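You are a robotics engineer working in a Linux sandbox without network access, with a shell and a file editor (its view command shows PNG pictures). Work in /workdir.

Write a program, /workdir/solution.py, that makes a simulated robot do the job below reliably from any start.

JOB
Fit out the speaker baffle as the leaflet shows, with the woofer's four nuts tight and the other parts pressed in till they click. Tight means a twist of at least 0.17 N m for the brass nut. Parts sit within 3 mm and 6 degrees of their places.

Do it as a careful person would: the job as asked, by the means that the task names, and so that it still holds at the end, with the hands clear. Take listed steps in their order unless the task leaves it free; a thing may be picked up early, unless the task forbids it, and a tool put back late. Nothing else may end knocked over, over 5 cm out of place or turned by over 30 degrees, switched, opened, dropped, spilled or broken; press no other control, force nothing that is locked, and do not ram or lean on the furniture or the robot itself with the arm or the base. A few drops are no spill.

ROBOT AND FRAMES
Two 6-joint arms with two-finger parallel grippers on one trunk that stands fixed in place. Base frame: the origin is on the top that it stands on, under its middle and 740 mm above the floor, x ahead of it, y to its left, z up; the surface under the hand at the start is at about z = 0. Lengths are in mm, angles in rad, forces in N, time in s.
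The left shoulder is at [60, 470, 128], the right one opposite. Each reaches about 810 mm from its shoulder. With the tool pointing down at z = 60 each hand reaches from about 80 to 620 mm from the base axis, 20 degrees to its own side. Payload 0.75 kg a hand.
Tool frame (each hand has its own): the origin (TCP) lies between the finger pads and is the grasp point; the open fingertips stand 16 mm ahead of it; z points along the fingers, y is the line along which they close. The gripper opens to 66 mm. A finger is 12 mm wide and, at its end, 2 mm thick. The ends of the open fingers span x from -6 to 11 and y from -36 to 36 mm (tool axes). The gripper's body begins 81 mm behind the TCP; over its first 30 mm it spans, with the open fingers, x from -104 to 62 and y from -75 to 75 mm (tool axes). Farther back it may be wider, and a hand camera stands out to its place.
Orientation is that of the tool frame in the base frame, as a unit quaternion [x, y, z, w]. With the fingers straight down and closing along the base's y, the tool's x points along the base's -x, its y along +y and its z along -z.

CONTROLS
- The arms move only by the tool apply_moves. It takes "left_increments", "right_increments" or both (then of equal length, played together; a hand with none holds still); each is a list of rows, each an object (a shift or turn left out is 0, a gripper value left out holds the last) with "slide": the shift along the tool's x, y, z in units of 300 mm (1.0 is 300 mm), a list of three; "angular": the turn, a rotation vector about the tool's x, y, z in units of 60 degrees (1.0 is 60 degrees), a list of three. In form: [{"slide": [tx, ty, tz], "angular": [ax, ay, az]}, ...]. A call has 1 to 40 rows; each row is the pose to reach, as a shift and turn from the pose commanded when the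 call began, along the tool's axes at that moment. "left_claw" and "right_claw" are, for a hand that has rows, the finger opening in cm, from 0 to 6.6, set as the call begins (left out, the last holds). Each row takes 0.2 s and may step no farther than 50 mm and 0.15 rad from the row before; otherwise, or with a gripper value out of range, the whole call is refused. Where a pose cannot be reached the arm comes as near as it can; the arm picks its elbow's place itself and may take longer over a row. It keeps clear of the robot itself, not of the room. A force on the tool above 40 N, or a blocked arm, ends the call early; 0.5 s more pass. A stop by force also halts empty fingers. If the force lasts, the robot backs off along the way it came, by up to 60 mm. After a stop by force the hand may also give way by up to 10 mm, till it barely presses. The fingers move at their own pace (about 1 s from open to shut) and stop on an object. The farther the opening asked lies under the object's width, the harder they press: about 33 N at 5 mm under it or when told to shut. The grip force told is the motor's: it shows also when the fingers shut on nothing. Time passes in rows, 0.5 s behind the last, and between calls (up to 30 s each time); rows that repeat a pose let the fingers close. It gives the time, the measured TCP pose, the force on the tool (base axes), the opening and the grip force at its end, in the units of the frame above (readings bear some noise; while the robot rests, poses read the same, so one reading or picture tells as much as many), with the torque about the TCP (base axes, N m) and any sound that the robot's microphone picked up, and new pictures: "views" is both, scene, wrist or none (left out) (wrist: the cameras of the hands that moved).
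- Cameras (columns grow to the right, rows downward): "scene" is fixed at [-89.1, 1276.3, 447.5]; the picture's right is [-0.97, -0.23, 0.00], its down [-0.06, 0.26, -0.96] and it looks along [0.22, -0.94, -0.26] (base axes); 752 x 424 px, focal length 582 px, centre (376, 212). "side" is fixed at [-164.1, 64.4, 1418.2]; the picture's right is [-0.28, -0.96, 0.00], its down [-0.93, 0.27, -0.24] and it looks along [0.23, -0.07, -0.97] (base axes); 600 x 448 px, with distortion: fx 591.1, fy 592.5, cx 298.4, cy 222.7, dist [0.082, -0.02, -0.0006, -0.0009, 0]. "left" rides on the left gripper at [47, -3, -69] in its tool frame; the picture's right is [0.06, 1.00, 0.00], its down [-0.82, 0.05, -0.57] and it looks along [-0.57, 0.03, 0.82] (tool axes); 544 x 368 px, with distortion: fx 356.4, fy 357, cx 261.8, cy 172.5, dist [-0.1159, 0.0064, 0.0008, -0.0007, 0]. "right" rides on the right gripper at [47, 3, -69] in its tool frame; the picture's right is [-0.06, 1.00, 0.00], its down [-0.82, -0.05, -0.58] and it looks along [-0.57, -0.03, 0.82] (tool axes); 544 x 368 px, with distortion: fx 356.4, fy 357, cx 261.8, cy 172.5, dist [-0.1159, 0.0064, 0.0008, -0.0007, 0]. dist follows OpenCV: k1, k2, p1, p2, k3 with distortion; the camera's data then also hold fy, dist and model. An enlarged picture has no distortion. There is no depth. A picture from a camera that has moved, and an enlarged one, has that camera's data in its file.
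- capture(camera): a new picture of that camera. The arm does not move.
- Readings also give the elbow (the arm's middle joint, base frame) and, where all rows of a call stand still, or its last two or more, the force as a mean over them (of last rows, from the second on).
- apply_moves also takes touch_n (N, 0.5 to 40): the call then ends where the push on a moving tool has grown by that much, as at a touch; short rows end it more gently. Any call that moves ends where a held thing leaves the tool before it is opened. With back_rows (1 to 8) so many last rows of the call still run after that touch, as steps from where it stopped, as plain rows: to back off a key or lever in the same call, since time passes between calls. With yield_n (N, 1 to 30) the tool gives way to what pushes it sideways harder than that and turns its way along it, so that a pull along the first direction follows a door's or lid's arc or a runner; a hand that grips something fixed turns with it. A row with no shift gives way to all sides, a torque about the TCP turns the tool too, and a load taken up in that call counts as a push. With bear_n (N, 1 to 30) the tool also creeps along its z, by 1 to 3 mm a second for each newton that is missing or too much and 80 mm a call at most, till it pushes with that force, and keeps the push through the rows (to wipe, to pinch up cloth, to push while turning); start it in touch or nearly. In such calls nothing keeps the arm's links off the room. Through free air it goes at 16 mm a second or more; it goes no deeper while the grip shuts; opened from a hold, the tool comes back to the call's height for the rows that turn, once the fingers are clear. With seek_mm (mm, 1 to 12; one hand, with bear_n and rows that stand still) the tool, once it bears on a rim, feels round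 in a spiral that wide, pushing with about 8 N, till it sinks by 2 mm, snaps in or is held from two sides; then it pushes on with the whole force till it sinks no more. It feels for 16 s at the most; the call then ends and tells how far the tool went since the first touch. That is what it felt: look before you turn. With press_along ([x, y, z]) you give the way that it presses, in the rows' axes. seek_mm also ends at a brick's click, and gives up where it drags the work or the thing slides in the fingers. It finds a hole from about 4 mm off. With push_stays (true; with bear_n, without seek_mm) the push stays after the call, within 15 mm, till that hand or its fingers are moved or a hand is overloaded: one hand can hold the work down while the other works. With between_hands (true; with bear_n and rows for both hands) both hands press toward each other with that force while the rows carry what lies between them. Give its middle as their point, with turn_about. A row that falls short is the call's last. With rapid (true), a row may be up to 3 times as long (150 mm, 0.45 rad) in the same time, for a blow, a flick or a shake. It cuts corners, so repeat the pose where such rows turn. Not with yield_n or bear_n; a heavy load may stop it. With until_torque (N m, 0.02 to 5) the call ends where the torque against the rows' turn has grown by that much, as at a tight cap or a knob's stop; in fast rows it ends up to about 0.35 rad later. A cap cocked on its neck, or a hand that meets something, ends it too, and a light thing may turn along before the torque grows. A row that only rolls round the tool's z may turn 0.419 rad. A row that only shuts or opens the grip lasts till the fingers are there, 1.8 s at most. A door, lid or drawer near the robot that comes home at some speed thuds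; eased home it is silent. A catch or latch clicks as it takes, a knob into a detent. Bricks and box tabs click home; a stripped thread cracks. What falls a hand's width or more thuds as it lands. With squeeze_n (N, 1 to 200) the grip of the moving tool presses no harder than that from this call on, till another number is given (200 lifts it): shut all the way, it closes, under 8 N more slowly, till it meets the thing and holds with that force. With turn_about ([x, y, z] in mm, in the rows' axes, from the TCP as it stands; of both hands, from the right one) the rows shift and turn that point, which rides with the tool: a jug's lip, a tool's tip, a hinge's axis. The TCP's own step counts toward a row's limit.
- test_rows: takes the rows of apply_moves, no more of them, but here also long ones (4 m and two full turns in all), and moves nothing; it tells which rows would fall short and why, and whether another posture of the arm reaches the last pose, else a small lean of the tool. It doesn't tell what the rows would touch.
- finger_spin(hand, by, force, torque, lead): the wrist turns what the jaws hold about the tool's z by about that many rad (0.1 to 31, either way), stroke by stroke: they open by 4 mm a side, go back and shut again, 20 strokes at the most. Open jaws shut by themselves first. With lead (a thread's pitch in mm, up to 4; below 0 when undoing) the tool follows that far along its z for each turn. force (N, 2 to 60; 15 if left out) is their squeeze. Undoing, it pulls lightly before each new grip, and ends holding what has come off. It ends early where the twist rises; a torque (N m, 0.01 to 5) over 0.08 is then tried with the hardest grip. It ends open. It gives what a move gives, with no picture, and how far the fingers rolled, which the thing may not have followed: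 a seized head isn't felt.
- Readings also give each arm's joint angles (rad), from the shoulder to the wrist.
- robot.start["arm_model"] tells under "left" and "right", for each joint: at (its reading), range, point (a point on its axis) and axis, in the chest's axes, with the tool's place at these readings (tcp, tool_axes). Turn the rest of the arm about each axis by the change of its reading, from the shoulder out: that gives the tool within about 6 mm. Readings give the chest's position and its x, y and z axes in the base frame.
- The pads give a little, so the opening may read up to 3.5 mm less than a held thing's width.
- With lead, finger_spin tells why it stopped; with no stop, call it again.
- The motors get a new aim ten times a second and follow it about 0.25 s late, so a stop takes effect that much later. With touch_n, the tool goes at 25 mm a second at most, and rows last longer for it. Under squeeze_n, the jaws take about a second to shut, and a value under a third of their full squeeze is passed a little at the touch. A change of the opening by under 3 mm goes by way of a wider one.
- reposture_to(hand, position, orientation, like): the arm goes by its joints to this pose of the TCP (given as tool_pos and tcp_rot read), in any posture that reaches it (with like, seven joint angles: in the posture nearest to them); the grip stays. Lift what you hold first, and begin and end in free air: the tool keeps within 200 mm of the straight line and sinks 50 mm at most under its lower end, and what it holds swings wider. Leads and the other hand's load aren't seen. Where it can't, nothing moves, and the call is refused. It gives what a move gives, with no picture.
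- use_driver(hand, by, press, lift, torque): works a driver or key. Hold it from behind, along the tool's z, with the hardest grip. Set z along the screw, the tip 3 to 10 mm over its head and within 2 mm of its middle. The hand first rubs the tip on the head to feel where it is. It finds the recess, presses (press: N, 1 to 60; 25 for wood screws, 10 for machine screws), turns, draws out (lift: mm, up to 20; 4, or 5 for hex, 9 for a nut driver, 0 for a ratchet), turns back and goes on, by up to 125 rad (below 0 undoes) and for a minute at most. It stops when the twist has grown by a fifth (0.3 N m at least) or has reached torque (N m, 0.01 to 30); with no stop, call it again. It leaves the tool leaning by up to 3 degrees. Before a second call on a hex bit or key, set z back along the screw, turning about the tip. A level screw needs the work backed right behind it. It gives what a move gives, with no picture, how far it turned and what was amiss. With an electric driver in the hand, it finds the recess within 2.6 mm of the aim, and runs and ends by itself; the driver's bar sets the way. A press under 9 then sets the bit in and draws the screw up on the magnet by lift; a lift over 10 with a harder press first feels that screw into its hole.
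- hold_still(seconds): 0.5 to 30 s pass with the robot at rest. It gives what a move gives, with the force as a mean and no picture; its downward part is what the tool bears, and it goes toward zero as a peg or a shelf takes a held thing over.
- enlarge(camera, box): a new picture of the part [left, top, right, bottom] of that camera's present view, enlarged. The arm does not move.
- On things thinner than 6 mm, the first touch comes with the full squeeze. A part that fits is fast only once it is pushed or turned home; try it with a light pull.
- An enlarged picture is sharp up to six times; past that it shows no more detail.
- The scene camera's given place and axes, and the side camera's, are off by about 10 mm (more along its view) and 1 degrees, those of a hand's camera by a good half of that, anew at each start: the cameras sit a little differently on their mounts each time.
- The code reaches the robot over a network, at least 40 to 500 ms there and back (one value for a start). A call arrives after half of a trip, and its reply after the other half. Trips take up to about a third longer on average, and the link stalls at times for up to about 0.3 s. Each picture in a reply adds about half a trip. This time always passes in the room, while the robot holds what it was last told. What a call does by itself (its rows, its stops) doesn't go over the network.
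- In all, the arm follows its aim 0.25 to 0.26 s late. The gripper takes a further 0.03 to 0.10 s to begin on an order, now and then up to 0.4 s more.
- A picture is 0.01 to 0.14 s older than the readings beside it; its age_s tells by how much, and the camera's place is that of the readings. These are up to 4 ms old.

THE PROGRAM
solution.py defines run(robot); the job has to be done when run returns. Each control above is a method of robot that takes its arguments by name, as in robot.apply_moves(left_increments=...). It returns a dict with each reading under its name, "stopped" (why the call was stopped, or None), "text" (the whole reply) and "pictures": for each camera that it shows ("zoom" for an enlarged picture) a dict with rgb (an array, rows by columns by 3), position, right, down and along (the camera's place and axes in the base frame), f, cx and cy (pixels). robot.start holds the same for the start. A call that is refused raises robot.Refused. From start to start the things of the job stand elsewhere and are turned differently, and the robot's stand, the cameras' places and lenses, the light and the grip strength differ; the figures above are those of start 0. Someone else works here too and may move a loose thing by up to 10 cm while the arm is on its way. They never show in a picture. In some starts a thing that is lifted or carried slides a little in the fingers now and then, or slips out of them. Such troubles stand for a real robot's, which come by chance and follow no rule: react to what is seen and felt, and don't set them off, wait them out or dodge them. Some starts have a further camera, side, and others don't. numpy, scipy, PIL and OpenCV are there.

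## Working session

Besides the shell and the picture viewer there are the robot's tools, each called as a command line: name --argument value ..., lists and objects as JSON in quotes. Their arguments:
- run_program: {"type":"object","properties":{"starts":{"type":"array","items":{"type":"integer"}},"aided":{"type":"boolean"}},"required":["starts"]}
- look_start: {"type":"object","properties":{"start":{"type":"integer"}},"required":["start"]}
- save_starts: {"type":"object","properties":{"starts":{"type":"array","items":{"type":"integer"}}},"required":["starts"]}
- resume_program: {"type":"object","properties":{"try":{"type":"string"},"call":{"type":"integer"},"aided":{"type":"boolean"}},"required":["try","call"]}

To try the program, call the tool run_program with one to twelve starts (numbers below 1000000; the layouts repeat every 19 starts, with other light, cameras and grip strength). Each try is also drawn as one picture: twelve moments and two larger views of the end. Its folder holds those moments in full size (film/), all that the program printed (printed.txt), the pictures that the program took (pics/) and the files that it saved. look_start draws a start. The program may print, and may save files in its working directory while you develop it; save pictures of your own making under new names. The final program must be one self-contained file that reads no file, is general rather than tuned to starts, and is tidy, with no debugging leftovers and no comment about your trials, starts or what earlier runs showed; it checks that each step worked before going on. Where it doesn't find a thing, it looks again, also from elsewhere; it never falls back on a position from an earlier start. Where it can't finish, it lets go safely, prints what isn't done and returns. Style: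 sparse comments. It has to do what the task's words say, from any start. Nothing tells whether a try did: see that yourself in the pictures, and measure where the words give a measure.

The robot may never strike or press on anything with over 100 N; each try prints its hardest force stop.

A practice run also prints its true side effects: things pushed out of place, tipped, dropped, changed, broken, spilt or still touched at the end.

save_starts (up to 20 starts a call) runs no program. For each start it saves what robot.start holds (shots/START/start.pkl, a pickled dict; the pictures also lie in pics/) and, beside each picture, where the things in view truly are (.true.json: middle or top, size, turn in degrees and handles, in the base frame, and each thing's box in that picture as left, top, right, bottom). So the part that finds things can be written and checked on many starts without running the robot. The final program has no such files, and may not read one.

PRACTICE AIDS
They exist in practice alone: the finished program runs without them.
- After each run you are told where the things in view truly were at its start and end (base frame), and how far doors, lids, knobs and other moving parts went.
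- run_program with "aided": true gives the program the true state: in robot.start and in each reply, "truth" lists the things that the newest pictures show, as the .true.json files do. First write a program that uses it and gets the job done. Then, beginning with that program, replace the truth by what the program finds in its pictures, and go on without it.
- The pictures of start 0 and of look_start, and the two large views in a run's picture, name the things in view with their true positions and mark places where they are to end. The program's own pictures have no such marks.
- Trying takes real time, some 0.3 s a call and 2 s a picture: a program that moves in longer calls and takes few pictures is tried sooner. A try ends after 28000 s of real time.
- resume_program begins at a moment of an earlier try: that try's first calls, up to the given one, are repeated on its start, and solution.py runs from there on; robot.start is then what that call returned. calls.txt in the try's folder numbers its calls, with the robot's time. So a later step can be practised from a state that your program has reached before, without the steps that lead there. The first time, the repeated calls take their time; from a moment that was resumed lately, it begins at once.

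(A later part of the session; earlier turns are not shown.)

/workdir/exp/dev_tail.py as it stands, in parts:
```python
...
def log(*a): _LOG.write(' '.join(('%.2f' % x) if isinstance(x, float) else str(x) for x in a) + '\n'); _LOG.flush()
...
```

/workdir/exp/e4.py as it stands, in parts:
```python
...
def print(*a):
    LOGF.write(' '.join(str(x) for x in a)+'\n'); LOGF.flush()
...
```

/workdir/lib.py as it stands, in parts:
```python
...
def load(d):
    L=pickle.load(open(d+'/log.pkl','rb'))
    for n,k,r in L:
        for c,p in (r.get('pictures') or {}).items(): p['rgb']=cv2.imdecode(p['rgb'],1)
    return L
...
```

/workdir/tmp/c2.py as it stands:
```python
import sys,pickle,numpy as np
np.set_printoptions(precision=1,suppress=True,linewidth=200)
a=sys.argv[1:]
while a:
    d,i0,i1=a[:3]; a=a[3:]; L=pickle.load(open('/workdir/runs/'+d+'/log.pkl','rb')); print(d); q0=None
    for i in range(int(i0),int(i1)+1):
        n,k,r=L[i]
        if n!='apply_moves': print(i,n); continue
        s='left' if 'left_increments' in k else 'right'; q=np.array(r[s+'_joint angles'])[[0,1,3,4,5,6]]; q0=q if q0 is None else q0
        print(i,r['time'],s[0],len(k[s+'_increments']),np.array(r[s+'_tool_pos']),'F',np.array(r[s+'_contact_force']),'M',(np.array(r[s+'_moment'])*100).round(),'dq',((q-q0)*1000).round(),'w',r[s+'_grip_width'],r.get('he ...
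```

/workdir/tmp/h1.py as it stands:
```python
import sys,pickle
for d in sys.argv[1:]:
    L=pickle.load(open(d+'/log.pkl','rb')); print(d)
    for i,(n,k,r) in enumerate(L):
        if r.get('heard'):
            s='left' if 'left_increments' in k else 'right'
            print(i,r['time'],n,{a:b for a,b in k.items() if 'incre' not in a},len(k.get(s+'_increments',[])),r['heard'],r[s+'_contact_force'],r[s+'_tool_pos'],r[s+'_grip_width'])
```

View /workdir/tmp/v.png

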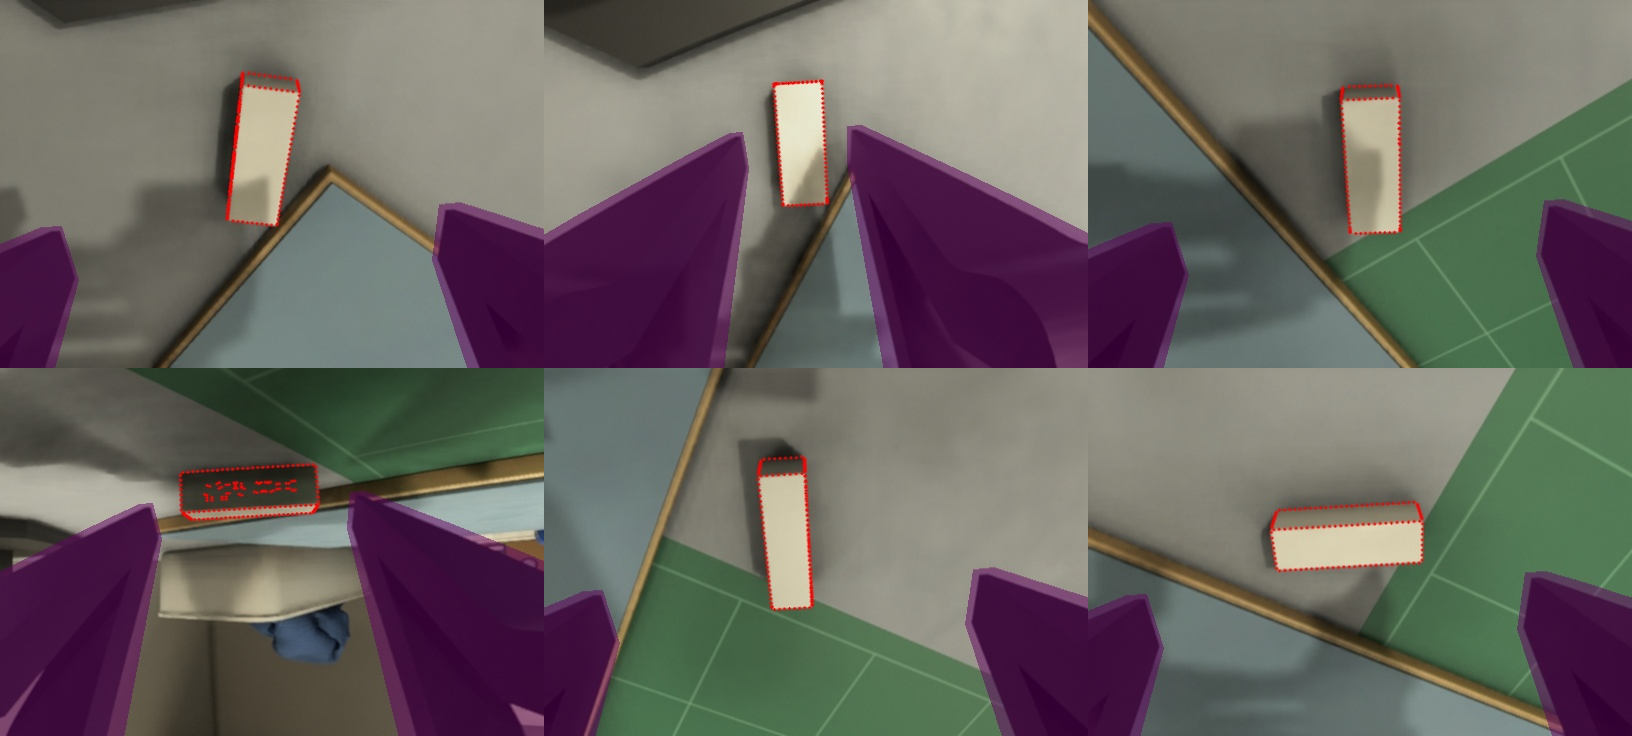

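```bash
cd /workdir; cat tmp/pics.py; grep -a -l "recognise resistor.*tilt \(8\|9\)[0-9]\." runs/0[12]*_start*/out.txt; for d in $(grep -a -l "recognise resistor.*tilt \(8\|9\)[0-9]\." runs/0[12]*_start*/out.txt); do echo $d; grep -a -A1 "recognise resistor" $d | cut -c1-130 | head -12; ls $(dirname $d)/o_*resistor* | sed 's/.*o_//' | sort -n | tr '\n' ' '; echo; done
```

```text
import pickle,cv2,numpy as np,sys
# pics.py RUN i,j,k [scale] [x0 y0 x1 y1]
L=pickle.load(open('/workdir/runs/'+sys.argv[1]+'/log.pkl','rb')); s=float(sys.argv[3]) if len(sys.argv)>3 else 1.4
box=list(map(int,sys.argv[4:8])) or [0,0,544,368]
def pic(i):
    while not L[i][2].get('pictures'): i-=1
    p=list(L[i][2]['pictures'].values())[0]; im=cv2.resize(cv2.imdecode(p['rgb'],1)[:,:,::-1],(544,368),interpolation=cv2.INTER_AREA)
    im=cv2.resize(im[box[1]:box[3],box[0]:box[2]],None,fx=s,fy=s,interpolation=cv2.INTER_CUBIC); cv2.putText(im,str(i),(4,16),0,0.6,(0,0,255),2); return im
ims=[pic(int(i)) for i in sys.argv[2].split(',')]; w=max(1,1600//ims[0].shape[1])
while len(ims)%w and len(ims)>w: ims.append(ims[0]*0)
cv2.imwrite('/workdir/tmp/v.png',np.vstack([np.hstack(ims[i:i+w]) for i in range(0,len(ims),w)]))
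runs/012_start20/out.txt
runs/012_start21/out.txt
runs/012_start33/out.txt
runs/014_start20/out.txt
runs/024_start39/out.txt
runs/024_start40/out.txt
runs/012_start20/out.txt
 recognise resistor moved [ 0.3  0.9 -0.6] foot [ 200.9 -318.6    5.4] tilt 90.35 0.64 177
  truth T[182, -324, 6] tilt 90 yaw -66 1131.90
--
 recognise resistor moved [-0.2  0.2 -0.1] foot [ 189.5 -268.6    5. ] tilt 90.76 0.67 177
  truth T[171, -271, 6] tilt 90 yaw -91 1162.40
--
 recognise resistor moved [-0.3  1.2 -0.1] foot [ 180.1 -266.3   -0.6] tilt 0.36 0.80 193
  truth T[170, -269, 8] tilt 0 yaw -61 1194.10
577_seeresistor.jpg 579_preresistor.jpg 590_seeresistor.jpg 592_preresistor.jpg 604_seeresistor.jpg 606_preresistor.jpg 611_hoverresistor.jpg 613_hoverresistor.jpg 630_hoverresistor.jpg 630_reviewresistor.jpg 632_hoverresistor.jpg 632_reviewresistor.jpg 643_hoverresistor.jpg 643_reviewresistor.jpg 
runs/012_start21/out.txt
 recognise resistor moved [-0.3  0.1 -2.7] foot [ 169.4 -363.9    5.5] tilt 89.38 0.76 132
  truth T[162, -369, 6] tilt 90 yaw -152 1209.00
--
 recognise resistor moved [-0.4  0.2 -0.4] foot [ 176.3 -376.9    5.2] tilt 90.28 0.90 193
  truth T[162, -369, 6] tilt 90 yaw -152 1225.40
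--
 recognise resistor moved [-0.2  0.1  0.1] foot [ 176.  -376.7    5.3] tilt 90.13 0.91 193
  truth T[162, -369, 6] tilt 90 yaw -152 1236.60
--
 recognise resistor moved [0.2 0.1 0.1] foot [ 176.3 -376.6    5.4] tilt 90.50 0.88 193
  truth T[162, -369, 6] tilt 90 yaw -152 1248.50
--
561_seeresistor.jpg 566_seeresistor.jpg 571_seeresistor.jpg 576_seeresistor.jpg 581_seeresistor.jpg 586_seeresistor.jpg 591_seeresistor.jpg 596_seeresistor.jpg 601_seeresistor.jpg 606_seeresistor.jpg 
runs/012_start33/out.txt
 recognise resistor moved [ 22.  -11.7  -0.8] foot [  81.  -295.     6.1] tilt 90.90 0.64 193
  truth T[231, -408, 14] tilt 26 yaw -150 1053.80
--
 recognise resistor moved [  3.9 -17.7  -0. ] foot [  92.4 -305.4    5.9] tilt 89.84 0.30 155
  truth T[231, -408, 14] tilt 26 yaw -150 1071.80
--
 recognise resistor moved [-1.5  0.6  7. ] foot [ 238.1 -404.     6. ] tilt 26.08 0.80 192
  truth T[231, -408, 14] tilt 26 yaw -150 1108.10
558_seeresistor.jpg 560_preresistor.jpg 565_seeresistor.jpg 578_seeresistor.jpg 580_preresistor.jpg 587_hoverresistor.jpg 589_hoverresistor.jpg 597_hoverresistor.jpg 597_reviewresistor.jpg 
runs/014_start20/out.txt
 recognise resistor moved [ 5.3 -1.  -0.4] foot [ 200.6 -318.3    5.6] tilt 90.26 0.63 177
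  truth T[182, -324, 6] tilt 90 yaw -66 1156.20
--
 recognise resistor moved [ 0.1  0.2 -0.2] foot [ 189.2 -268.2    4.9] tilt 90.79 0.67 177
  truth T[171, -270, 6] tilt 90 yaw -91 1183.20
--
 recognise resistor moved [-0.3  0.9  0.2] foot [ 179.6 -267.1   -0.7] tilt 0.28 0.79 163
  truth T[169, -270, 8] tilt 0 yaw -61 1214.20
110_seeresistor.jpg 112_preresistor.jpg 122_seeresistor.jpg 124_preresistor.jpg 135_seeresistor.jpg 137_preresistor.jpg 142_hoverresistor.jpg 144_hoverresistor.jpg 161_hoverresistor.jpg 161_reviewresistor.jpg 
runs/024_start39/out.txt
 recognise resistor moved [-0.8  0.9 -0.7] foot [ 199.6 -318.7    5.5] tilt 89.93 0.90 193
  truth T[182, -324, 6] tilt 90 yaw -66 1206.60
--
 recognise resistor moved [ 0.6 -0.9 -0.4] foot [ 187.6 -273.8    5.6] tilt 89.90 0.82 167
  truth T[171, -272, 6] tilt 90 yaw -126 1235.60
--
 recognise resistor moved [ 0.2  0.7 -0.8] foot [ 179.  -268.1   -0.6] tilt 0.29 0.83 193
  truth T[169, -270, 8] tilt 0 yaw -61 1275.10
689_seeresistor.jpg 694_preresistor.jpg 704_seeresistor.jpg 706_preresistor.jpg 717_seeresistor.jpg 719_preresistor.jpg 724_hoverresistor.jpg 726_hoverresistor.jpg 744_hoverresistor.jpg 744_reviewresistor.jpg 
runs/024_start40/out.txt
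 recognise resistor moved [ 0.1 -0.3 -4. ] foot [ 169.4 -363.     6.1] tilt 90.33 0.84 193
  truth T[162, -369, 6] tilt 90 yaw -152 1498.50
--
 recognise resistor moved [-0.4 -0.5  0.4] foot [ 136.9 -255.6    5.8] tilt 89.91 0.77 107
  truth T[121, -252, 6] tilt 90 yaw -122 1523.50
--
 recognise resistor moved [2.9 1.5 0.7] foot [ 132.1 -249.2   14.6] tilt 179.60 0.86 133
  truth T[122, -249, 8] tilt 180 yaw -61 1553.70
--
 recognise resistor moved [ 0.5  0.2 -0.4] foot [ 132.6 -249.    14.2] tilt 179.17 0.76 115
  truth T[122, -249, 8] tilt 180 yaw -61 1565.80
--
927_seeresistor.jpg 932_preresistor.jpg 943_seeresistor.jpg 945_preresistor.jpg 957_seeresistor.jpg 965_seeresistor.jpg 973_seeresistor.jpg 981_seeresistor.jpg 989_seeresistor.jpg 997_seeresistor.jpg 1005_seeresistor.jpg 1013_seeresistor.jpg 1021_seeresistor.jpg 1029_seeresistor.jpg 
```

```bash
cd /workdir; python3 - <<'E'
import pickle,cv2,numpy as np
ims=[]
for run,idx in (('012_start20',[577,590,592]),('012_start21',[561,566,576]),('014_start20',[110,122,124]),('024_start39',[689,704,706])):
    L=pickle.load(open('runs/'+run+'/log.pkl','rb'))
    for i in idx:
        while i>=len(L) or not L[i][2].get('pictures'): i-=1
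        p=list(L[i][2]['pictures'].values())[0]; im=cv2.resize(cv2.imdecode(p['rgb'],1)[:,:,::-1],(544,368),interpolation=cv2.INTER_AREA)
        im=(np.sqrt(im/255.)*255).astype(np.uint8)[40:290,100:470].copy()
        cv2.putText(im,run+' '+str(i),(4,16),0,0.6,(0,0,255),2); ims.append(im)
cv2.imwrite('tmp/v.png',np.vstack([np.hstack(ims[i:i+3]) for i in range(0,12,3)]))
E
```

```text
(no output)
```

View /workdir/tmp/v.png

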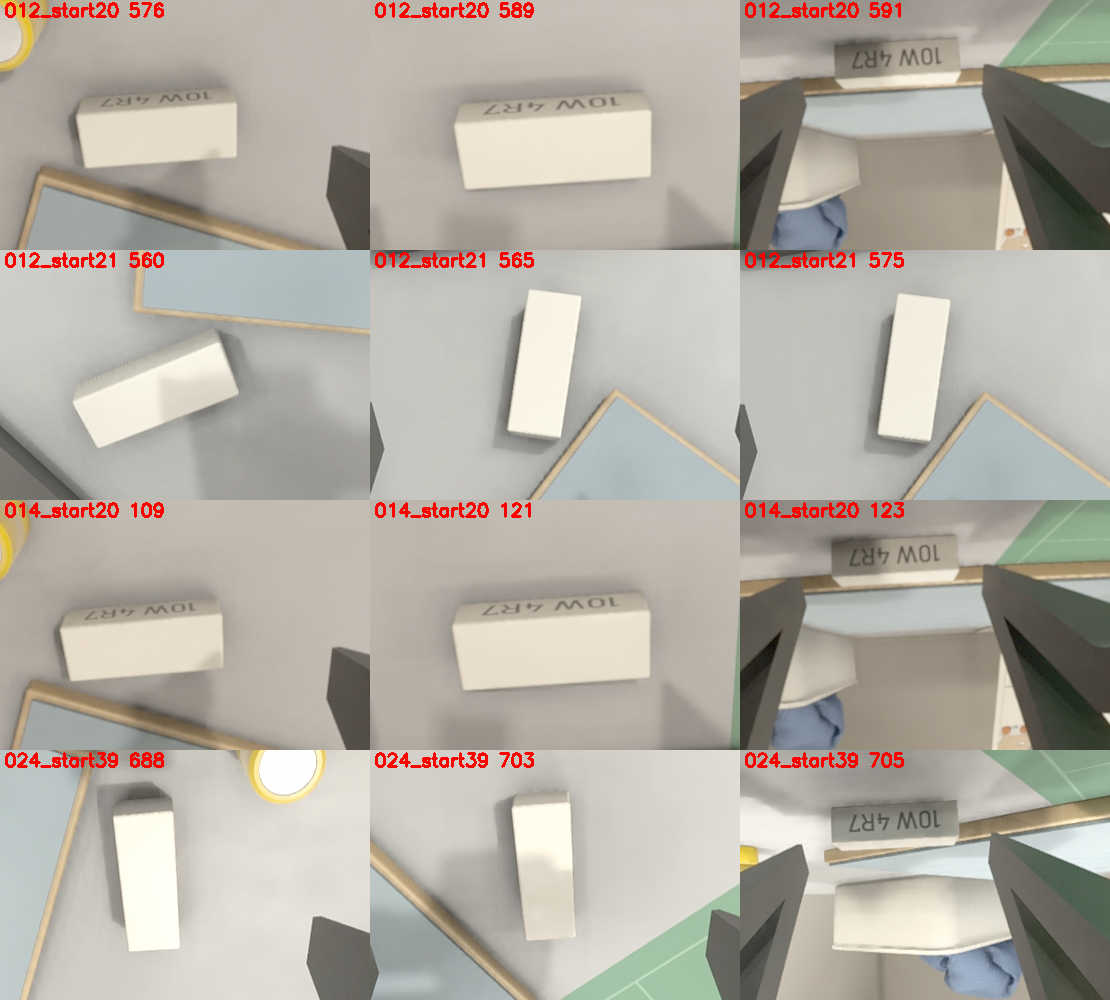

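```bash
cd /workdir; grep -a -v crept runs/024_start55/out.txt | grep -a -A95 "DONE resistor" | cut -c1-260
```

```text
DONE resistor clicks 6 1424.90
 recognise small capacitor moved [ 3.2 -5.4 -0.2] foot [ 205.9 -543.6    7.2] tilt 89.85 0.52 133
  truth T[186, -542, 8] tilt 90 yaw -98 1431.60
small capacitor right relay 9.43 lean 128.00 to [ 211.2 -651.2    8. ] tilt 90.00 t 1431.60
 before grasp [-0.2 -0.2 -0.9 -0.  -0.2 -0.3] 0.61 129 T[186, -542, 8] tilt 90 yaw -98
SETBACK the right hand was stopped 1441.60 stopped in row 6 (right hand): the force on the tool passed its limit at 42 N (the readings are from after the stop);=
 recognise small capacitor moved [-0.9  0.2  0.7] foot [ 204.7 -543.6    7. ] tilt 89.65 0.59 123
  truth T[186, -542, 8] tilt 90 yaw -98 1453.00
small capacitor right relay 11.00 lean 128.00 to [ 214.3 -652.5    8. ] tilt 90.00 t 1453.00
 before grasp [-1.1  0.3 -0.2  0.   0.2  0. ] 0.74 117 T[186, -542, 8] tilt 90 yaw -98
 gripped 15.10 of 16 [ 0.9 -1.  -1.1] F[ 1.7 -1.   5.5] Mz 0.00 w 15.1/21 t 1466 
 in hand [-7.8 -0.4 -2.  -0.3 21.7 -0.2] [16.  -0.4 -0.2] 0.60 48 14.70
 set down [ 0.9 -0.2  0.1] F[-1.3  6.1 10.9] Mz -0.02 w 14.7/21 t 1482 
 recognise small capacitor moved [-4.  -6.8 -1.7] foot [ 211.1 -659.5    6.6] tilt 90.04 0.55 139
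  truth T[206, -647, 8] tilt 90 yaw 165 1491.40
small capacitor right relay 7.09 lean 90.04 to [ 208.6 -649.2    8. ] tilt 90.04 t 1491.40
 before grasp [ 0.6  0.  -0.2  0.  -0.  -0. ] 0.51 149 T[206, -647, 8] tilt 90 yaw 165
 gripped 25.10 of 25.20 [-1.5 -0.3  1. ] F[-1.3 -0.1  9.7] Mz 0.01 w 25.1/21 t 1501 
 in hand [ -1.1  -0.3   1.1  -0.4 -11.9  -0.3] [  3.2 -12.9  11.8] 0.47 77 24.70
 set down [-0.6 -1.2 -1.2] F[-2.7  2.4 -0.2] Mz 0.01 w 24.7/21 t 1508 
 recognise small capacitor moved [-2.8  2.9  0.7] foot [ 205.1 -647.3    7.5] tilt 89.88 0.48 128
  truth T[206, -638, 8] tilt 90 yaw 133 1514.00
 candidates small capacitor [(np.float64(0.87), [213.0, -637.0, 9.0], 90)]
SETBACK the small capacitor is not where it was 1532.80 
 recognise small capacitor moved [ 1.1 -1.4 -1.8] foot [ 205.  -647.6    7.4] tilt 89.81 0.49 130
  truth T[206, -638, 8] tilt 90 yaw 133 1541.10
 candidates small capacitor [(np.float64(0.6), [214.0, -637.0, 8.0], 90), (np.float64(0.57), [225.0, -458.0, 8.0], 90)]
SETBACK the small capacitor is not where it was 1558.60 
 candidates large capacitor [(np.float64(1.11), [347.0, -577.0, 26.0], 1)]
 candidates small capacitor [(np.float64(0.75), [219.0, 147.0, 12.0], 90), (np.float64(0.72), [219.0, 74.0, 13.0], 90), (np.float64(0.64), [215.0, -638.0, 7.0], 90)]
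 recognise small capacitor moved [-1.9  4.6  4.7] foot [229.9 151.3  17.1] tilt 90.14 0.42 148
  truth T[206, -638, 8] tilt 90 yaw 133 1677.60
 candidates small capacitor [(np.float64(0.72), [216.0, 82.0, 12.0], 90), (np.float64(0.5), [216.0, 146.0, 14.0], 90)]
SETBACK the small capacitor is not where it was 1697.00 
 recognise small capacitor moved [ 1.2 20.1 -5.1] foot [217.4 114.8   7.4] tilt 90.11 0.51 110
  truth T[206, -638, 8] tilt 90 yaw 133 1706.80
small capacitor left relay 13.08 lean 90.00 to [159.7 -24.    8. ] tilt 90.00 t 1706.80
 before grasp [-0.4  0.9 -0.  -0.  -0.  -0. ] 0.52 120 T[206, -638, 8] tilt 90 yaw 133
 gripped 28.20 of 16 [-0.6  0.1 -1.2] F[-1.7 -0.9 10.6] Mz 0.09 w 28.2/20 t 1720 
SETBACK the fingers missed the small capacitor 1726.00 
 recognise small capacitor moved [-2.4 12.8  8.2] foot [214.6 128.4  15.6] tilt 90.27 0.37 148
  truth T[206, -638, 8] tilt 90 yaw 133 1732.70
 candidates small capacitor [(np.float64(0.71), [221.0, 74.0, 12.0], 90), (np.float64(0.56), [192.0, 23.0, 5.0], 90), (np.float64(0.54), [220.0, 148.0, 12.0], 90)]
SETBACK the small capacitor is not where it was 1756.00 
 recognise small capacitor moved [-6.   9.9  5. ] foot [214.7  96.2  17.1] tilt 89.95 0.37 126
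  truth T[206, -638, 8] tilt 90 yaw 133 1767.70
 candidates small capacitor [(np.float64(0.41), [216.0, 79.0, 13.0], 90), (np.float64(0.4), [211.0, 147.0, 13.0], 91)]
SETBACK the small capacitor is not where it was 1789.70 
 candidates large capacitor [(np.float64(0.98), [346.0, -576.0, 26.0], 0), (np.float64(0.65), [-50.0, -171.0, 9.0], 92), (np.float64(0.58), [444.0, 165.0, 23.0], 90)]
 candidates small capacitor [(np.float64(0.59), [214.0, -637.0, 8.0], 90), (np.float64(0.41), [215.0, 143.0, 12.0], 90), (np.float64(0.4), [215.0, 142.0, 12.0], 91)]
SETBACK the small capacitor was not found 1869.90 
 candidates large capacitor [(np.float64(1.08), [346.0, -576.0, 28.0], 0)]
 candidates small capacitor [(np.float64(0.62), [214.0, -637.0, 8.0], 90), (np.float64(0.6), [66.0, 28.0, 8.0], 90), (np.float64(0.4), [217.0, 143.0, 6.0], 90)]
 recognise small capacitor moved [ 0.2 -1.4 -0.2] foot [ 205.1 -647.4    7.6] tilt 89.83 0.52 130
  truth T[206, -638, 8] tilt 90 yaw 133 1973.80
small capacitor right relay 5.68 lean 40.00 to [ 217.5 -640.3    0. ] tilt 0.00 t 1973.80
 before grasp [-0.9 -0.3 -0.1  0.3 -0.3  0.1] 0.78 142 T[206, -638, 8] tilt 90 yaw 133
 gripped 14.80 of 16 [-0.4  0.   0.4] F[0.5 0.2 1.9] Mz -0.04 w 14.8/21 t 1987 
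 in hand [-1.  -0.   0.4 -0.6  0.4 -0.5] [-7.3 -0.  23.8] 0.86 71 14.60
 set down [ 0.3 -0.2 -1.3] F[-0.2 -2.6  2.9] Mz -0.01 w 14.6/21 t 1996 
 recognise small capacitor moved [-0.1  0.2  0.8] foot [ 217.8 -640.2   -0.5] tilt 0.56 0.82 145
  truth T[210, -640, 13] tilt 0 yaw -170 2005.80
small capacitor right final 1.45 lean 0.00 to [  0. -48.  11.] tilt 0.00 t 2005.80
 before grasp [ 0.  -0.1  0.4  0.  -0.1  0. ] 0.79 142 T[210, -640, 13] tilt 0 yaw -170
 gripped 14.70 of 16 [-0.7  1.9 -0.5] F[-2.   2.6  1.8] Mz -0.05 w 14.7/21 t 2015 
 in hand [-1.  -0.1  0.  -0.3 -0.2  0. ] [ 3.1 -0.1 26.2] 0.81 75 14.70
 carrier [ 0.3 -0.2  0.6] yaw -89.68 z 10.87 0.84 412 0.82 141
 in hand [-0.  -0.   0.   0.1  0.  -0. ] [ 3.1 -0.1 26.3] 0.81 75 14.70
 carrier [-0.1  0.1 -0.2] yaw -89.72 z 10.65 0.81 420 0.82 130
 hover [-1.5  1.6 19.9] [ 0.   0.2 -0.2] F[ 0.7 -1.   2.2] Mz 0.01 w 14.7/21 t 2022 
 carrier [-0.3  0.1 -0.2] yaw -89.67 z 10.49 0.75 839 0.83 208
 review [ 0.4 -0.8 -4.7] 0.66 75 T[260, -342, 59] tilt 9 yaw -93 T[309, -222, 29] tilt 0 yaw -90
DONE small capacitor clicks 7 2038.00
 recognise large capacitor moved [ 1.4 -1.8 -1.5] foot [ 347.6 -578.2    9.6] tilt 0.66 0.76 193
  truth T[340, -578, 26] tilt 0 yaw -14 2045.60
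large capacitor right final 1.41 lean 0.00 to [  0. -19.  11.] tilt 0.00 t 2045.60
 before grasp [ 0.1  0.1  0.5  0.  -0.1  0. ] 0.75 193 T[340, -578, 26] tilt 0 yaw -14
 gripped 20.90 of 22 [ 2.1 -0.4  1.4] F[ 4.1  0.4 -0.4] Mz 0.01 w 20.9/21 t 2054 
 in hand [ 0.2 -0.1  0.  -0.2 -0.1 -0. ] [ 0.6 -0.1 25.4] 0.80 109 20.90
 carrier [ 0.  -0.1  0.8] yaw -89.71 z 11.27 0.74 434 0.82 116
 in hand [ 0.1 -0.  -0.1  0.1  0.1  0. ] [ 0.7 -0.2 25.3] 0.81 109 20.90
 carrier [ 0.  -0.1  0. ] yaw -89.63 z 11.30 0.72 360 0.82 117
 hover [ 1.1  0.8 19.8] [0.2 0.  0. ] F[0.  0.8 2.6] Mz 0.04 w 20.9/21 t 2062 
 carrier [-0.3  0.2 -0.6] yaw -89.64 z 10.69 0.73 860 0.85 130
 review [ 0.1  0.3 -0.1] 0.80 161 T[291, -342, 62] tilt 0 yaw 68 T[309, -222, 29] tilt 0 yaw -90
DONE large capacitor clicks 8 2076.10
END 2079.00
```

```bash
cd /workdir; ls runs/024_start55 | grep -v "^o_" ; cat > tmp/end.py <<'E'
import sys,pickle,numpy as np
for d in sys.argv[1:]:
    L=pickle.load(open(d+'/log.pkl','rb')); T={}
    for n,k,r in L:
        for t in r.get('truth') or []: T[t['name']]=t
    print(d[5:],' '.join('%s:%.1f/%s'%(k.replace('capacitor','cap').replace(' ','')[:9],t['centre'][2],t['tilt']) for k,t in T.items() if k in('woofer','port tube','tweeter','crossover board','large coil','small coil','resistor','small capacitor','large capacitor')))
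E
python3 tmp/end.py runs/024_start*; grep -a "review" runs/024_start*/out.txt | grep -av "tilt [012] yaw.*T.*tilt" | cut -c1-170
```

```text
calls.txt
film
film.png
log.pkl
out.txt
pics
printed.txt
solution.py
views.pkl
024_start39 woofer:62.0/0 tweeter:39.0/0 porttube:52.0/0 crossover:46.0/0 largecoil:56.0/0 smallcoil:54.0/0 largecap:62.0/0 smallcap:58.0/2 resistor:52.0/0
024_start40 woofer:62.0/0 tweeter:39.0/0 porttube:52.0/0 crossover:46.0/0 largecoil:56.0/0 smallcoil:54.0/0 largecap:11.0/90 smallcap:13.0/0 resistor:8.0/180
024_start43 woofer:62.0/0 tweeter:39.0/0 porttube:52.0/0 crossover:46.0/0 largecoil:56.0/0 smallcoil:54.0/0 largecap:62.0/0 smallcap:58.0/0 resistor:52.0/0
024_start44 woofer:62.0/0 tweeter:39.0/0 porttube:52.0/0 crossover:46.0/0 largecoil:56.0/0 smallcoil:54.0/0 largecap:63.0/1 smallcap:58.0/0 resistor:52.0/0
024_start45 woofer:62.0/0 tweeter:39.0/0 porttube:52.0/0 crossover:46.0/0 largecoil:56.0/0 smallcoil:54.0/0 largecap:62.0/1 smallcap:59.0/0 resistor:52.0/0
024_start48 woofer:62.0/0 tweeter:39.0/0 porttube:52.0/0 crossover:46.0/0 largecoil:56.0/0 smallcoil:54.0/0 largecap:62.0/0 smallcap:58.0/0 resistor:52.0/0
024_start50 woofer:62.0/0 tweeter:39.0/0 porttube:52.0/0 crossover:46.0/0 largecoil:56.0/0 smallcoil:54.0/0 largecap:62.0/0 smallcap:58.0/0 resistor:52.0/0
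024_start53 woofer:62.0/0 tweeter:39.0/0 porttube:52.0/0 crossover:22.0/0 largecoil:20.0/0 smallcoil:18.0/0 largecap:17.0/0 smallcap:8.0/90 resistor:8.0/0
024_start54 woofer:62.0/0 tweeter:39.0/0 porttube:52.0/0 crossover:46.0/0 largecoil:56.0/0 smallcoil:54.0/0 largecap:62.0/0 smallcap:58.0/0 resistor:52.0/0
024_start55 woofer:62.0/0 tweeter:39.0/0 porttube:52.0/0 crossover:46.0/0 largecoil:56.0/0 smallcoil:54.0/0 largecap:62.0/0 smallcap:59.0/9 resistor:52.0/0
runs/024_start50/out.txt: review [ 0.8  0.3 -4.9] 0.56 75 T[213, -295, 59] tilt 11 yaw 76 T[263, -175, 29] tilt 0 yaw -90
runs/024_start50/out.txt: review [ 0.8  0.2 -6. ] 0.55 73 T[213, -295, 59] tilt 11 yaw 76 T[263, -175, 29] tilt 0 yaw -90
runs/024_start55/out.txt: review [ 0.4 -0.8 -4.7] 0.66 75 T[260, -342, 59] tilt 9 yaw -93 T[309, -222, 29] tilt 0 yaw -90
```

```bash
cd /workdir; python3 - <<'E'
import cv2,glob,numpy as np
fs=sorted(glob.glob('runs/024_start55/o_*small_capacitor*.jpg'),key=lambda f:int(f.split('o_')[1].split('_')[0]))
print([f.split('o_')[1] for f in fs])
ims=[]
for f in fs[:12]+fs[-4:]:
    im=cv2.resize(cv2.imread(f),(544,368))[20:300,70:470].copy(); cv2.putText(im,f.split('o_')[1][:9],(4,16),0,0.6,(0,0,255),2); ims.append(im)
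cv2.imwrite('tmp/v.png',np.vstack([np.hstack(ims[i:i+4]) for i in range(0,16,4)]))
E
```

```text
['856_seesmall_capacitor.jpg', '866_presmall_capacitor.jpg', '876_seesmall_capacitor.jpg', '886_presmall_capacitor.jpg', '900_seesmall_capacitor.jpg', '902_presmall_capacitor.jpg', '912_seesmall_capacitor.jpg', '924_seesmall_capacitor.jpg', '999_seesmall_capacitor.jpg', '1011_seesmall_capacitor.jpg', '1013_presmall_capacitor.jpg', '1020_seesmall_capacitor.jpg', '1034_seesmall_capacitor.jpg', '1141_seesmall_capacitor.jpg', '1143_presmall_capacitor.jpg', '1154_seesmall_capacitor.jpg', '1156_presmall_capacitor.jpg', '1162_hoversmall_capacitor.jpg', '1164_hoversmall_capacitor.jpg', '1183_hoversmall_capacitor.jpg', '1183_reviewsmall_capacitor.jpg']
```

View /workdir/tmp/v.png

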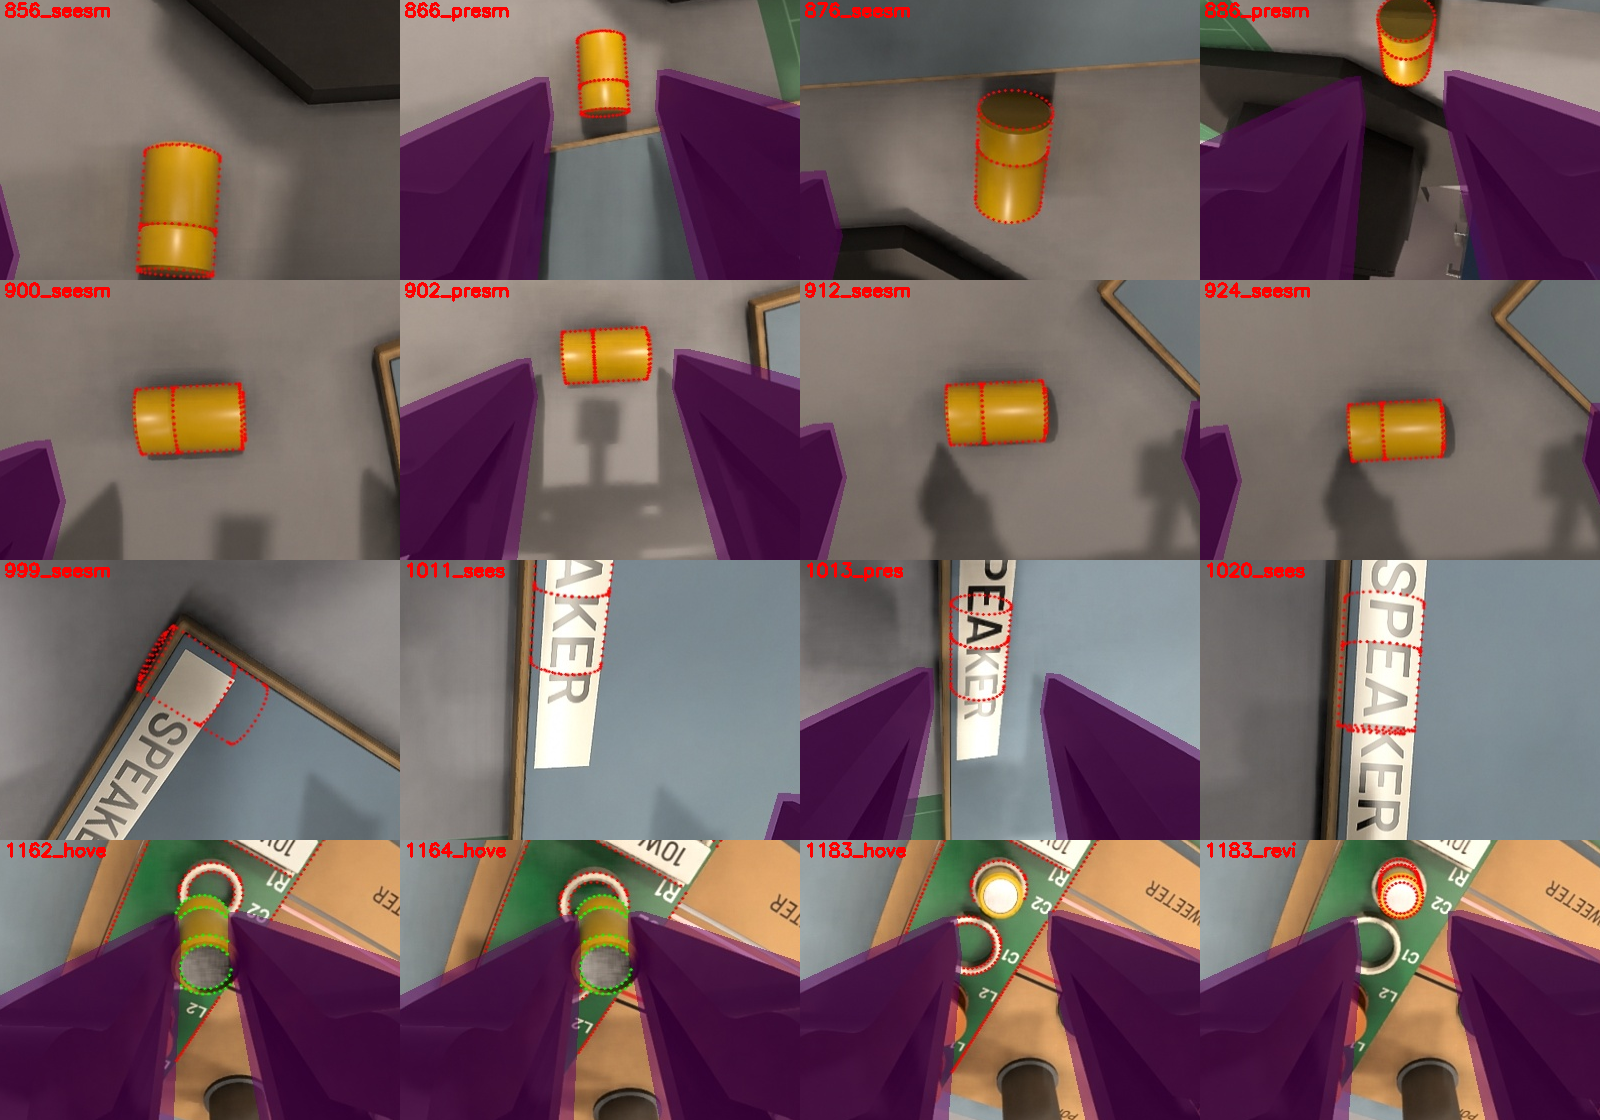

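```bash
cd /workdir; python3 tmp/c2.py 024_start55 1163 1183; python3 tmp/h1.py runs/024_start50 | tail -12 | cut -c1-200; grep -a -A60 "DONE resistor" runs/024_start50/out.txt | cut -c1-200 | tail -52
```

```text
024_start55
1163 capture
1164 2022.9 r 1 [ 263.3 -342.2   87.1] F [-0.6  0.4  1.8] M [-13.  10.   1.] dq [0. 0. 0. 0. 0. 0.] w 14.7  
1165 2023.7 r 1 [ 263.5 -342.9   85.6] F [-0.8  0.2  1.5] M [-8. 12.  0.] dq [ -9.   6.   0.   6.   0. -11.] w 14.7  
1166 2024.5 r 1 [ 264.2 -343.2   85.4] F [-0.2  0.6  2.7] M [-16.  12.  -1.] dq [-11.   7.   0.   6.  -4. -14.] w 14.7  
1167 2025.3 r 1 [ 264.9 -342.7   82.8] F [-0.5  0.6  2.6] M [-7. 14. -1.] dq [-11.  16.   2.   6. -11. -12.] w 14.7  
1168 2026.1 r 1 [ 264.8 -342.8   82.5] F [0.3 0.6 2.7] M [-7. 11. -1.] dq [-12.  16.   2.   6. -13. -12.] w 14.7  
1169 2026.9 r 1 [ 265.1 -343.1   80.8] F [-0.5  0.5  2.6] M [-5. 14.  3.] dq [-12.  20.   5.   6. -20. -12.] w 14.7  
1170 2027.7 r 1 [ 264.9 -343.6   79.5] F [-0.1  1.1  3.1] M [-7. 13.  0.] dq [-14.  21.  10.   6. -27. -12.] w 14.7  
1171 2028.5 r 1 [ 264.6 -343.8   77.5] F [ 1.2 -0.5  2.1] M [-9. 10.  3.] dq [-14.  23.  14.   6. -34. -12.] w 14.7  
1172 2029.3 r 1 [ 265.1 -343.1   76.3] F [0.2 0.6 3.6] M [-7. 13.  0.] dq [-11.  27.  15.   5. -41.  -5.] w 14.7  
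1173 2030.1 r 1 [ 265.2 -343.1   75. ] F [ 0.2 -1.   5.7] M [-4. 19.  3.] dq [ -9.  28.  21.   1. -49.  -2.] w 14.7  
1174 2030.8 r 1 [ 265.1 -343.2   74.6] F [2.3 2.  5.9] M [-3. 11. -3.] dq [ -9.  28.  21.   1. -51.  -2.] w 14.7  
1175 2031.7 r 1 [ 264.9 -343.    73.8] F [4.4 1.9 6.4] M [ 3.  1. -1.] dq [ -7.  28.  24.   1. -56.   0.] w 14.7  
1176 2032.4 r 1 [ 265. -343.   73.] F [4.8 3.1 8.4] M [-4.  4.  1.] dq [ -7.  28.  28.   1. -60.   0.] w 14.7  
1177 2033.2 r 1 [ 264.4 -343.4   72.2] F [ 7.5  4.  11. ] M [-6. -1.  0.] dq [ -9.  30.  29.   1. -63.  -4.] w 14.7  
1178 2034.0 r 1 [ 263.8 -343.8   71.2] F [6.2 5.  9.2] M [-7. -1.  2.] dq [ -9.  32.  31.   3. -63.  -5.] w 14.7  
1179 2034.9 r 1 [ 263.6 -343.9   69.9] F [ 6.4  3.6 10.5] M [  7. -14.   3.] dq [ -5.  35.  33.  -2. -63.   2.] w 14.7 snap 
1180 2036.2 r 1 [ 260.7 -345.3   67.8] F [-0.1  0.7 -1.7] M [ 2. -2.  1.] dq [ -5.  41.  36.   1. -56.  -4.] w 25.5  
1181 2038.0 r 6 [ 262.1 -344.6  119.6] F [ 0.1  1.  -3.5] M [  6. -20.   1.] dq [ -9. -48. -77.   5. 144.  -9.] w 25.5  
1182 capture
1183 2045.6 r 17 [ 334. -564.   91.] F [0.4 0.6 1.8] M [ 3. 18.  5.] dq [-901.  161. -182.   13.   33.  661.] w 65.5  
775 1543.7 apply_moves {} 1 snap [0.8, 1.9, 11.2] [261.8, -292.0, 51.8] 53.5
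816 1594.6 apply_moves {} 1 snap [0.8, -0.5, 10.9] [328.5, -290.4, 83.4] 16.1
817 1595.5 apply_moves {} 1 pop [-2.7, -1.7, 6.4] [328.5, -290.4, 83.4] 16.1
829 1608.7 apply_moves {} 1 snap [-1.3, 0.5, 10.5] [260.4, -292.9, 61.7] 41.2
926 1670.5 apply_moves {} 1 snap [0.8, 0.8, 4.0] [281.1, -289.1, 79.9] 12.4
966 1707.8 apply_moves {} 1 snap [-1.0, 1.3, 3.8] [184.8, -287.9, 66.9] 10.9
1000 1752.6 apply_moves {} 1 snap [5.5, 6.1, 14.2] [210.9, -292.6, 70.9] 14.6
1002 1755.8 apply_moves {} 6 pop [0.7, 1.1, -4.2] [209.3, -294.8, 117.3] 25.4
1082 1840.8 apply_moves {} 1 snap [-0.5, 1.4, 11.6] [184.1, -285.8, 76.7] 0.0
1083 1841.6 apply_moves {} 1 pop [0.8, -0.4, 7.8] [184.2, -285.9, 76.7] 0.0
1084 1843.5 apply_moves {} 6 snap [0.0, -0.4, -3.5] [183.7, -287.1, 111.3] 0.0
1114 1880.9 apply_moves {} 1 snap [4.5, 4.6, 9.6] [243.2, -291.2, 71.5] 20.5
 carrier [-0.1  0.3  0.3] yaw -90.40 z 10.88 0.78 445 0.76 137
 hover [ 1.3  0.1 19.4] [ 0.3  0.3 -0. ] F[0.3 1.  1.6] Mz 0.04 w 14.6/27 t 1739 
  crept [ 0.7 -0.2 13.9] met 0.00 F[-0.3  0.4  2.6] Mz 0.00 w 14.6/27 t 1741 
  crept [ 0.7 -0.3 12.8] met 0.20 F[-0.4  0.9  3. ] Mz 0.00 w 14.6/27 t 1742 
  crept [ 1.3  0.1 10.7] met -0.40 F[0.3 1.  2.2] Mz 0.02 w 14.6/27 t 1742 
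  crept [ 1.1 -0.1  9.9] met 0.05 F[-0.4 -0.7  2.7] Mz -0.01 w 14.6/27 t 1743 
  crept [ 0.5 -0.5  8.3] met 0.50 F[ 2.  -0.3  3.2] Mz 0.01 w 14.6/27 t 1744 
  crept [-0.1 -0.6  7.1] met 0.15 F[-0.2 -0.5  3. ] Mz 0.03 w 14.6/28 t 1745 
  crept [ 0.3 -0.5  5.6] met 0.95 F[ 0.7 -0.1  3.8] Mz 0.00 w 14.6/27 t 1746 
  crept [ 0.1 -0.6  4.4] met 3.25 F[ 0.4 -0.2  6.1] Mz 0.02 w 14.6/26 t 1747 
  crept [ 0.1 -0.5  3.3] met 4.85 F[0.4 0.  7.7] Mz -0.01 w 14.6/27 t 1748 
  crept [-0.  -0.6  2.9] met 4.35 F[1.8 3.5 7.2] Mz 0.00 w 14.6/26 t 1748 
  crept [-0.3 -0.5  2.1] met 6.35 F[2.6 3.1 9.2] Mz 0.00 w 14.6/27 t 1749 
  crept [-0.4 -0.5  2. ] met 7.25 F[ 3.8  4.7 10.1] Mz 0.04 w 14.6/27 t 1750 
  crept [-1.  -0.7  1.3] met 7.65 F[ 3.9  4.4 10.5] Mz -0.01 w 14.6/28 t 1751 
  crept [-1.1 -0.9  0.5] met 7.95 F[ 3.5  5.7 10.8] Mz 0.02 w 14.6/27 t 1752 
  crept [-1.5 -1.6 -0.9] met 11.35 F[ 5.5  6.1 14.2] Mz 0.02 w 14.6/27 t 1753 heard: snap
 carrier [ 0.2 -0.3 -0.5] yaw -90.39 z 10.36 0.68 986 0.81 203
 review [ 0.8  0.3 -4.9] 0.56 75 T[213, -295, 59] tilt 11 yaw 76 T[263, -175, 29] tilt 0 yaw -90
 carrier [-0.1 -0.   0. ] yaw -90.34 z 10.39 0.69 978 0.82 213
 review [ 0.8  0.2 -6. ] 0.55 73 T[213, -295, 59] tilt 11 yaw 76 T[263, -175, 29] tilt 0 yaw -90
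  crept [0.3 0.1 9.2] met 0.00 F[ 0.9 -0.8  2.8] Mz -0.03 w 0.2/21 t 1762 
  crept [0.8 0.6 8.2] met 0.00 F[ 0.7 -0.3  2.8] Mz 0.00 w 0.2/22 t 1763 
  crept [1.  1.  6.9] met 0.70 F[1.  0.3 3.5] Mz 0.03 w 0.2/21 t 1764 
  crept [0.4 0.2 5.6] met -0.90 F[0.3 0.9 1.9] Mz 0.01 w 0.2/21 t 1764 
  crept [ 0.2 -0.1  4.5] met 0.80 F[-1.2 -0.1  3.6] Mz -0.02 w 0.2/21 t 1765 
  crept [0.6 0.8 3.3] met 4.35 F[1.4 0.4 7.5] Mz -0.02 w 0.2/21 t 1766 
  crept [1.4 1.6 2.9] met 7.95 F[ 2.9  3.6 11.1] Mz 0.03 w 0.2/21 t 1767 
  crept [1.4 1.6 2.7] met 7.85 F[ 2.2  3.5 11. ] Mz -0.01 w 0.2/22 t 1768 
  crept [1.6 1.8 2.2] met 12.25 F[ 5.9  6.  15.4] Mz 0.00 w 0.2/21 t 1769 
  crept [1.6 1.8 2. ] met 15.65 F[ 7.2  7.4 18.8] Mz 0.01 w 0.2/21 t 1770 
  crept [1.6 1.8 1.8] met 16.85 F[ 6.8  7.3 20. ] Mz 0.01 w 0.2/21 t 1771 
  crept [1.6 1.7 1.7] met 19.15 F[ 8.2  8.8 22.3] Mz 0.01 w 0.2/21 t 1772 
  crept [1.7 1.8 1.4] met 22.25 F[ 9.7 10.2 25.4] Mz 0.01 w 0.2/21 t 1772 
  crept [1.9 1.9 1.1] met 26.75 F[10.1 12.3 29.9] Mz -0.01 w 0.2/21 t 1773 
 carrier [-0.2 -0.7 -0.6] yaw -90.16 z 9.75 0.66 797 0.67 32
 review [-0.5  0.3  0.3] 0.86 166 T[262, -294, 46] tilt 0 yaw -90 T[263, -175, 29] tilt 0 yaw -90
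  crept [-0.1 -0.3 10.5] met 0.00 F[0.1 0.2 3.1] Mz -0.03 w 40.4/0 t 1783 
  crept [0.3 0.1 7.9] met -0.05 F[0.8 0.9 3. ] Mz 0.02 w 40.4/0 t 1784 
  crept [0.4 0.3 6.9] met 0.20 F[0.2 0.8 3.3] Mz -0.02 w 40.4/0 t 1784 
  crept [0.5 0.4 4.8] met -0.25 F[0.1 0.9 2.8] Mz 0.01 w 40.4/0 t 1785 
  crept [0.2 0.1 3.5] met -0.30 F[-0.4  1.4  2.7] Mz 0.03 w 40.4/0 t 1786 
  crept [-0.1 -0.2  3. ] met -0.10 F[-0.2 -0.2  2.8] Mz -0.01 w 40.4/0 t 1787 
  crept [ 0.3 -0.1  1.3] met 4.00 F[-0.1 -0.1  7. ] Mz 0.02 w 40.5/0 t 1788 
  crept [ 0.2 -0.   1.4] met 12.30 F[-0.1  0.1 15.3] Mz -0.10 w 40.5/0 t 1788 
  crept [ 0.2 -0.   1.3] met 17.20 F[ 1.9 -2.3 20.2] Mz -0.06 w 40.5/0 t 1789 
  crept [ 0.2 -0.   1.1] met 22.70 F[ 0.9 -0.7 25.7] Mz -0.07 w 40.5/0 t 1790 
  crept [ 0.2 -0.   1.1] met 26.90 F[ 3.5  0.1 29.9] Mz -0.10 w 40.5/0 t 1791 
 carrier [0.1 0.7 0.7] yaw -90.43 z 10.47 0.73 975 0.82 215
 review [-0.4 -0.  -0.9] 0.80 113 T[214, -294, 58] tilt 1 yaw 76 T[263, -175, 29] tilt 0 yaw -90
  crept [-0.5  1.1  7.9] met 0.00 F[0.3 0.  2.7] Mz -0.01 w 0.0/22 t 1801 
  crept [0.4 1.3 6.9] met 0.05 F[-0.1 -0.2  2.8] Mz -0.01 w 0.0/21 t 1802 
```

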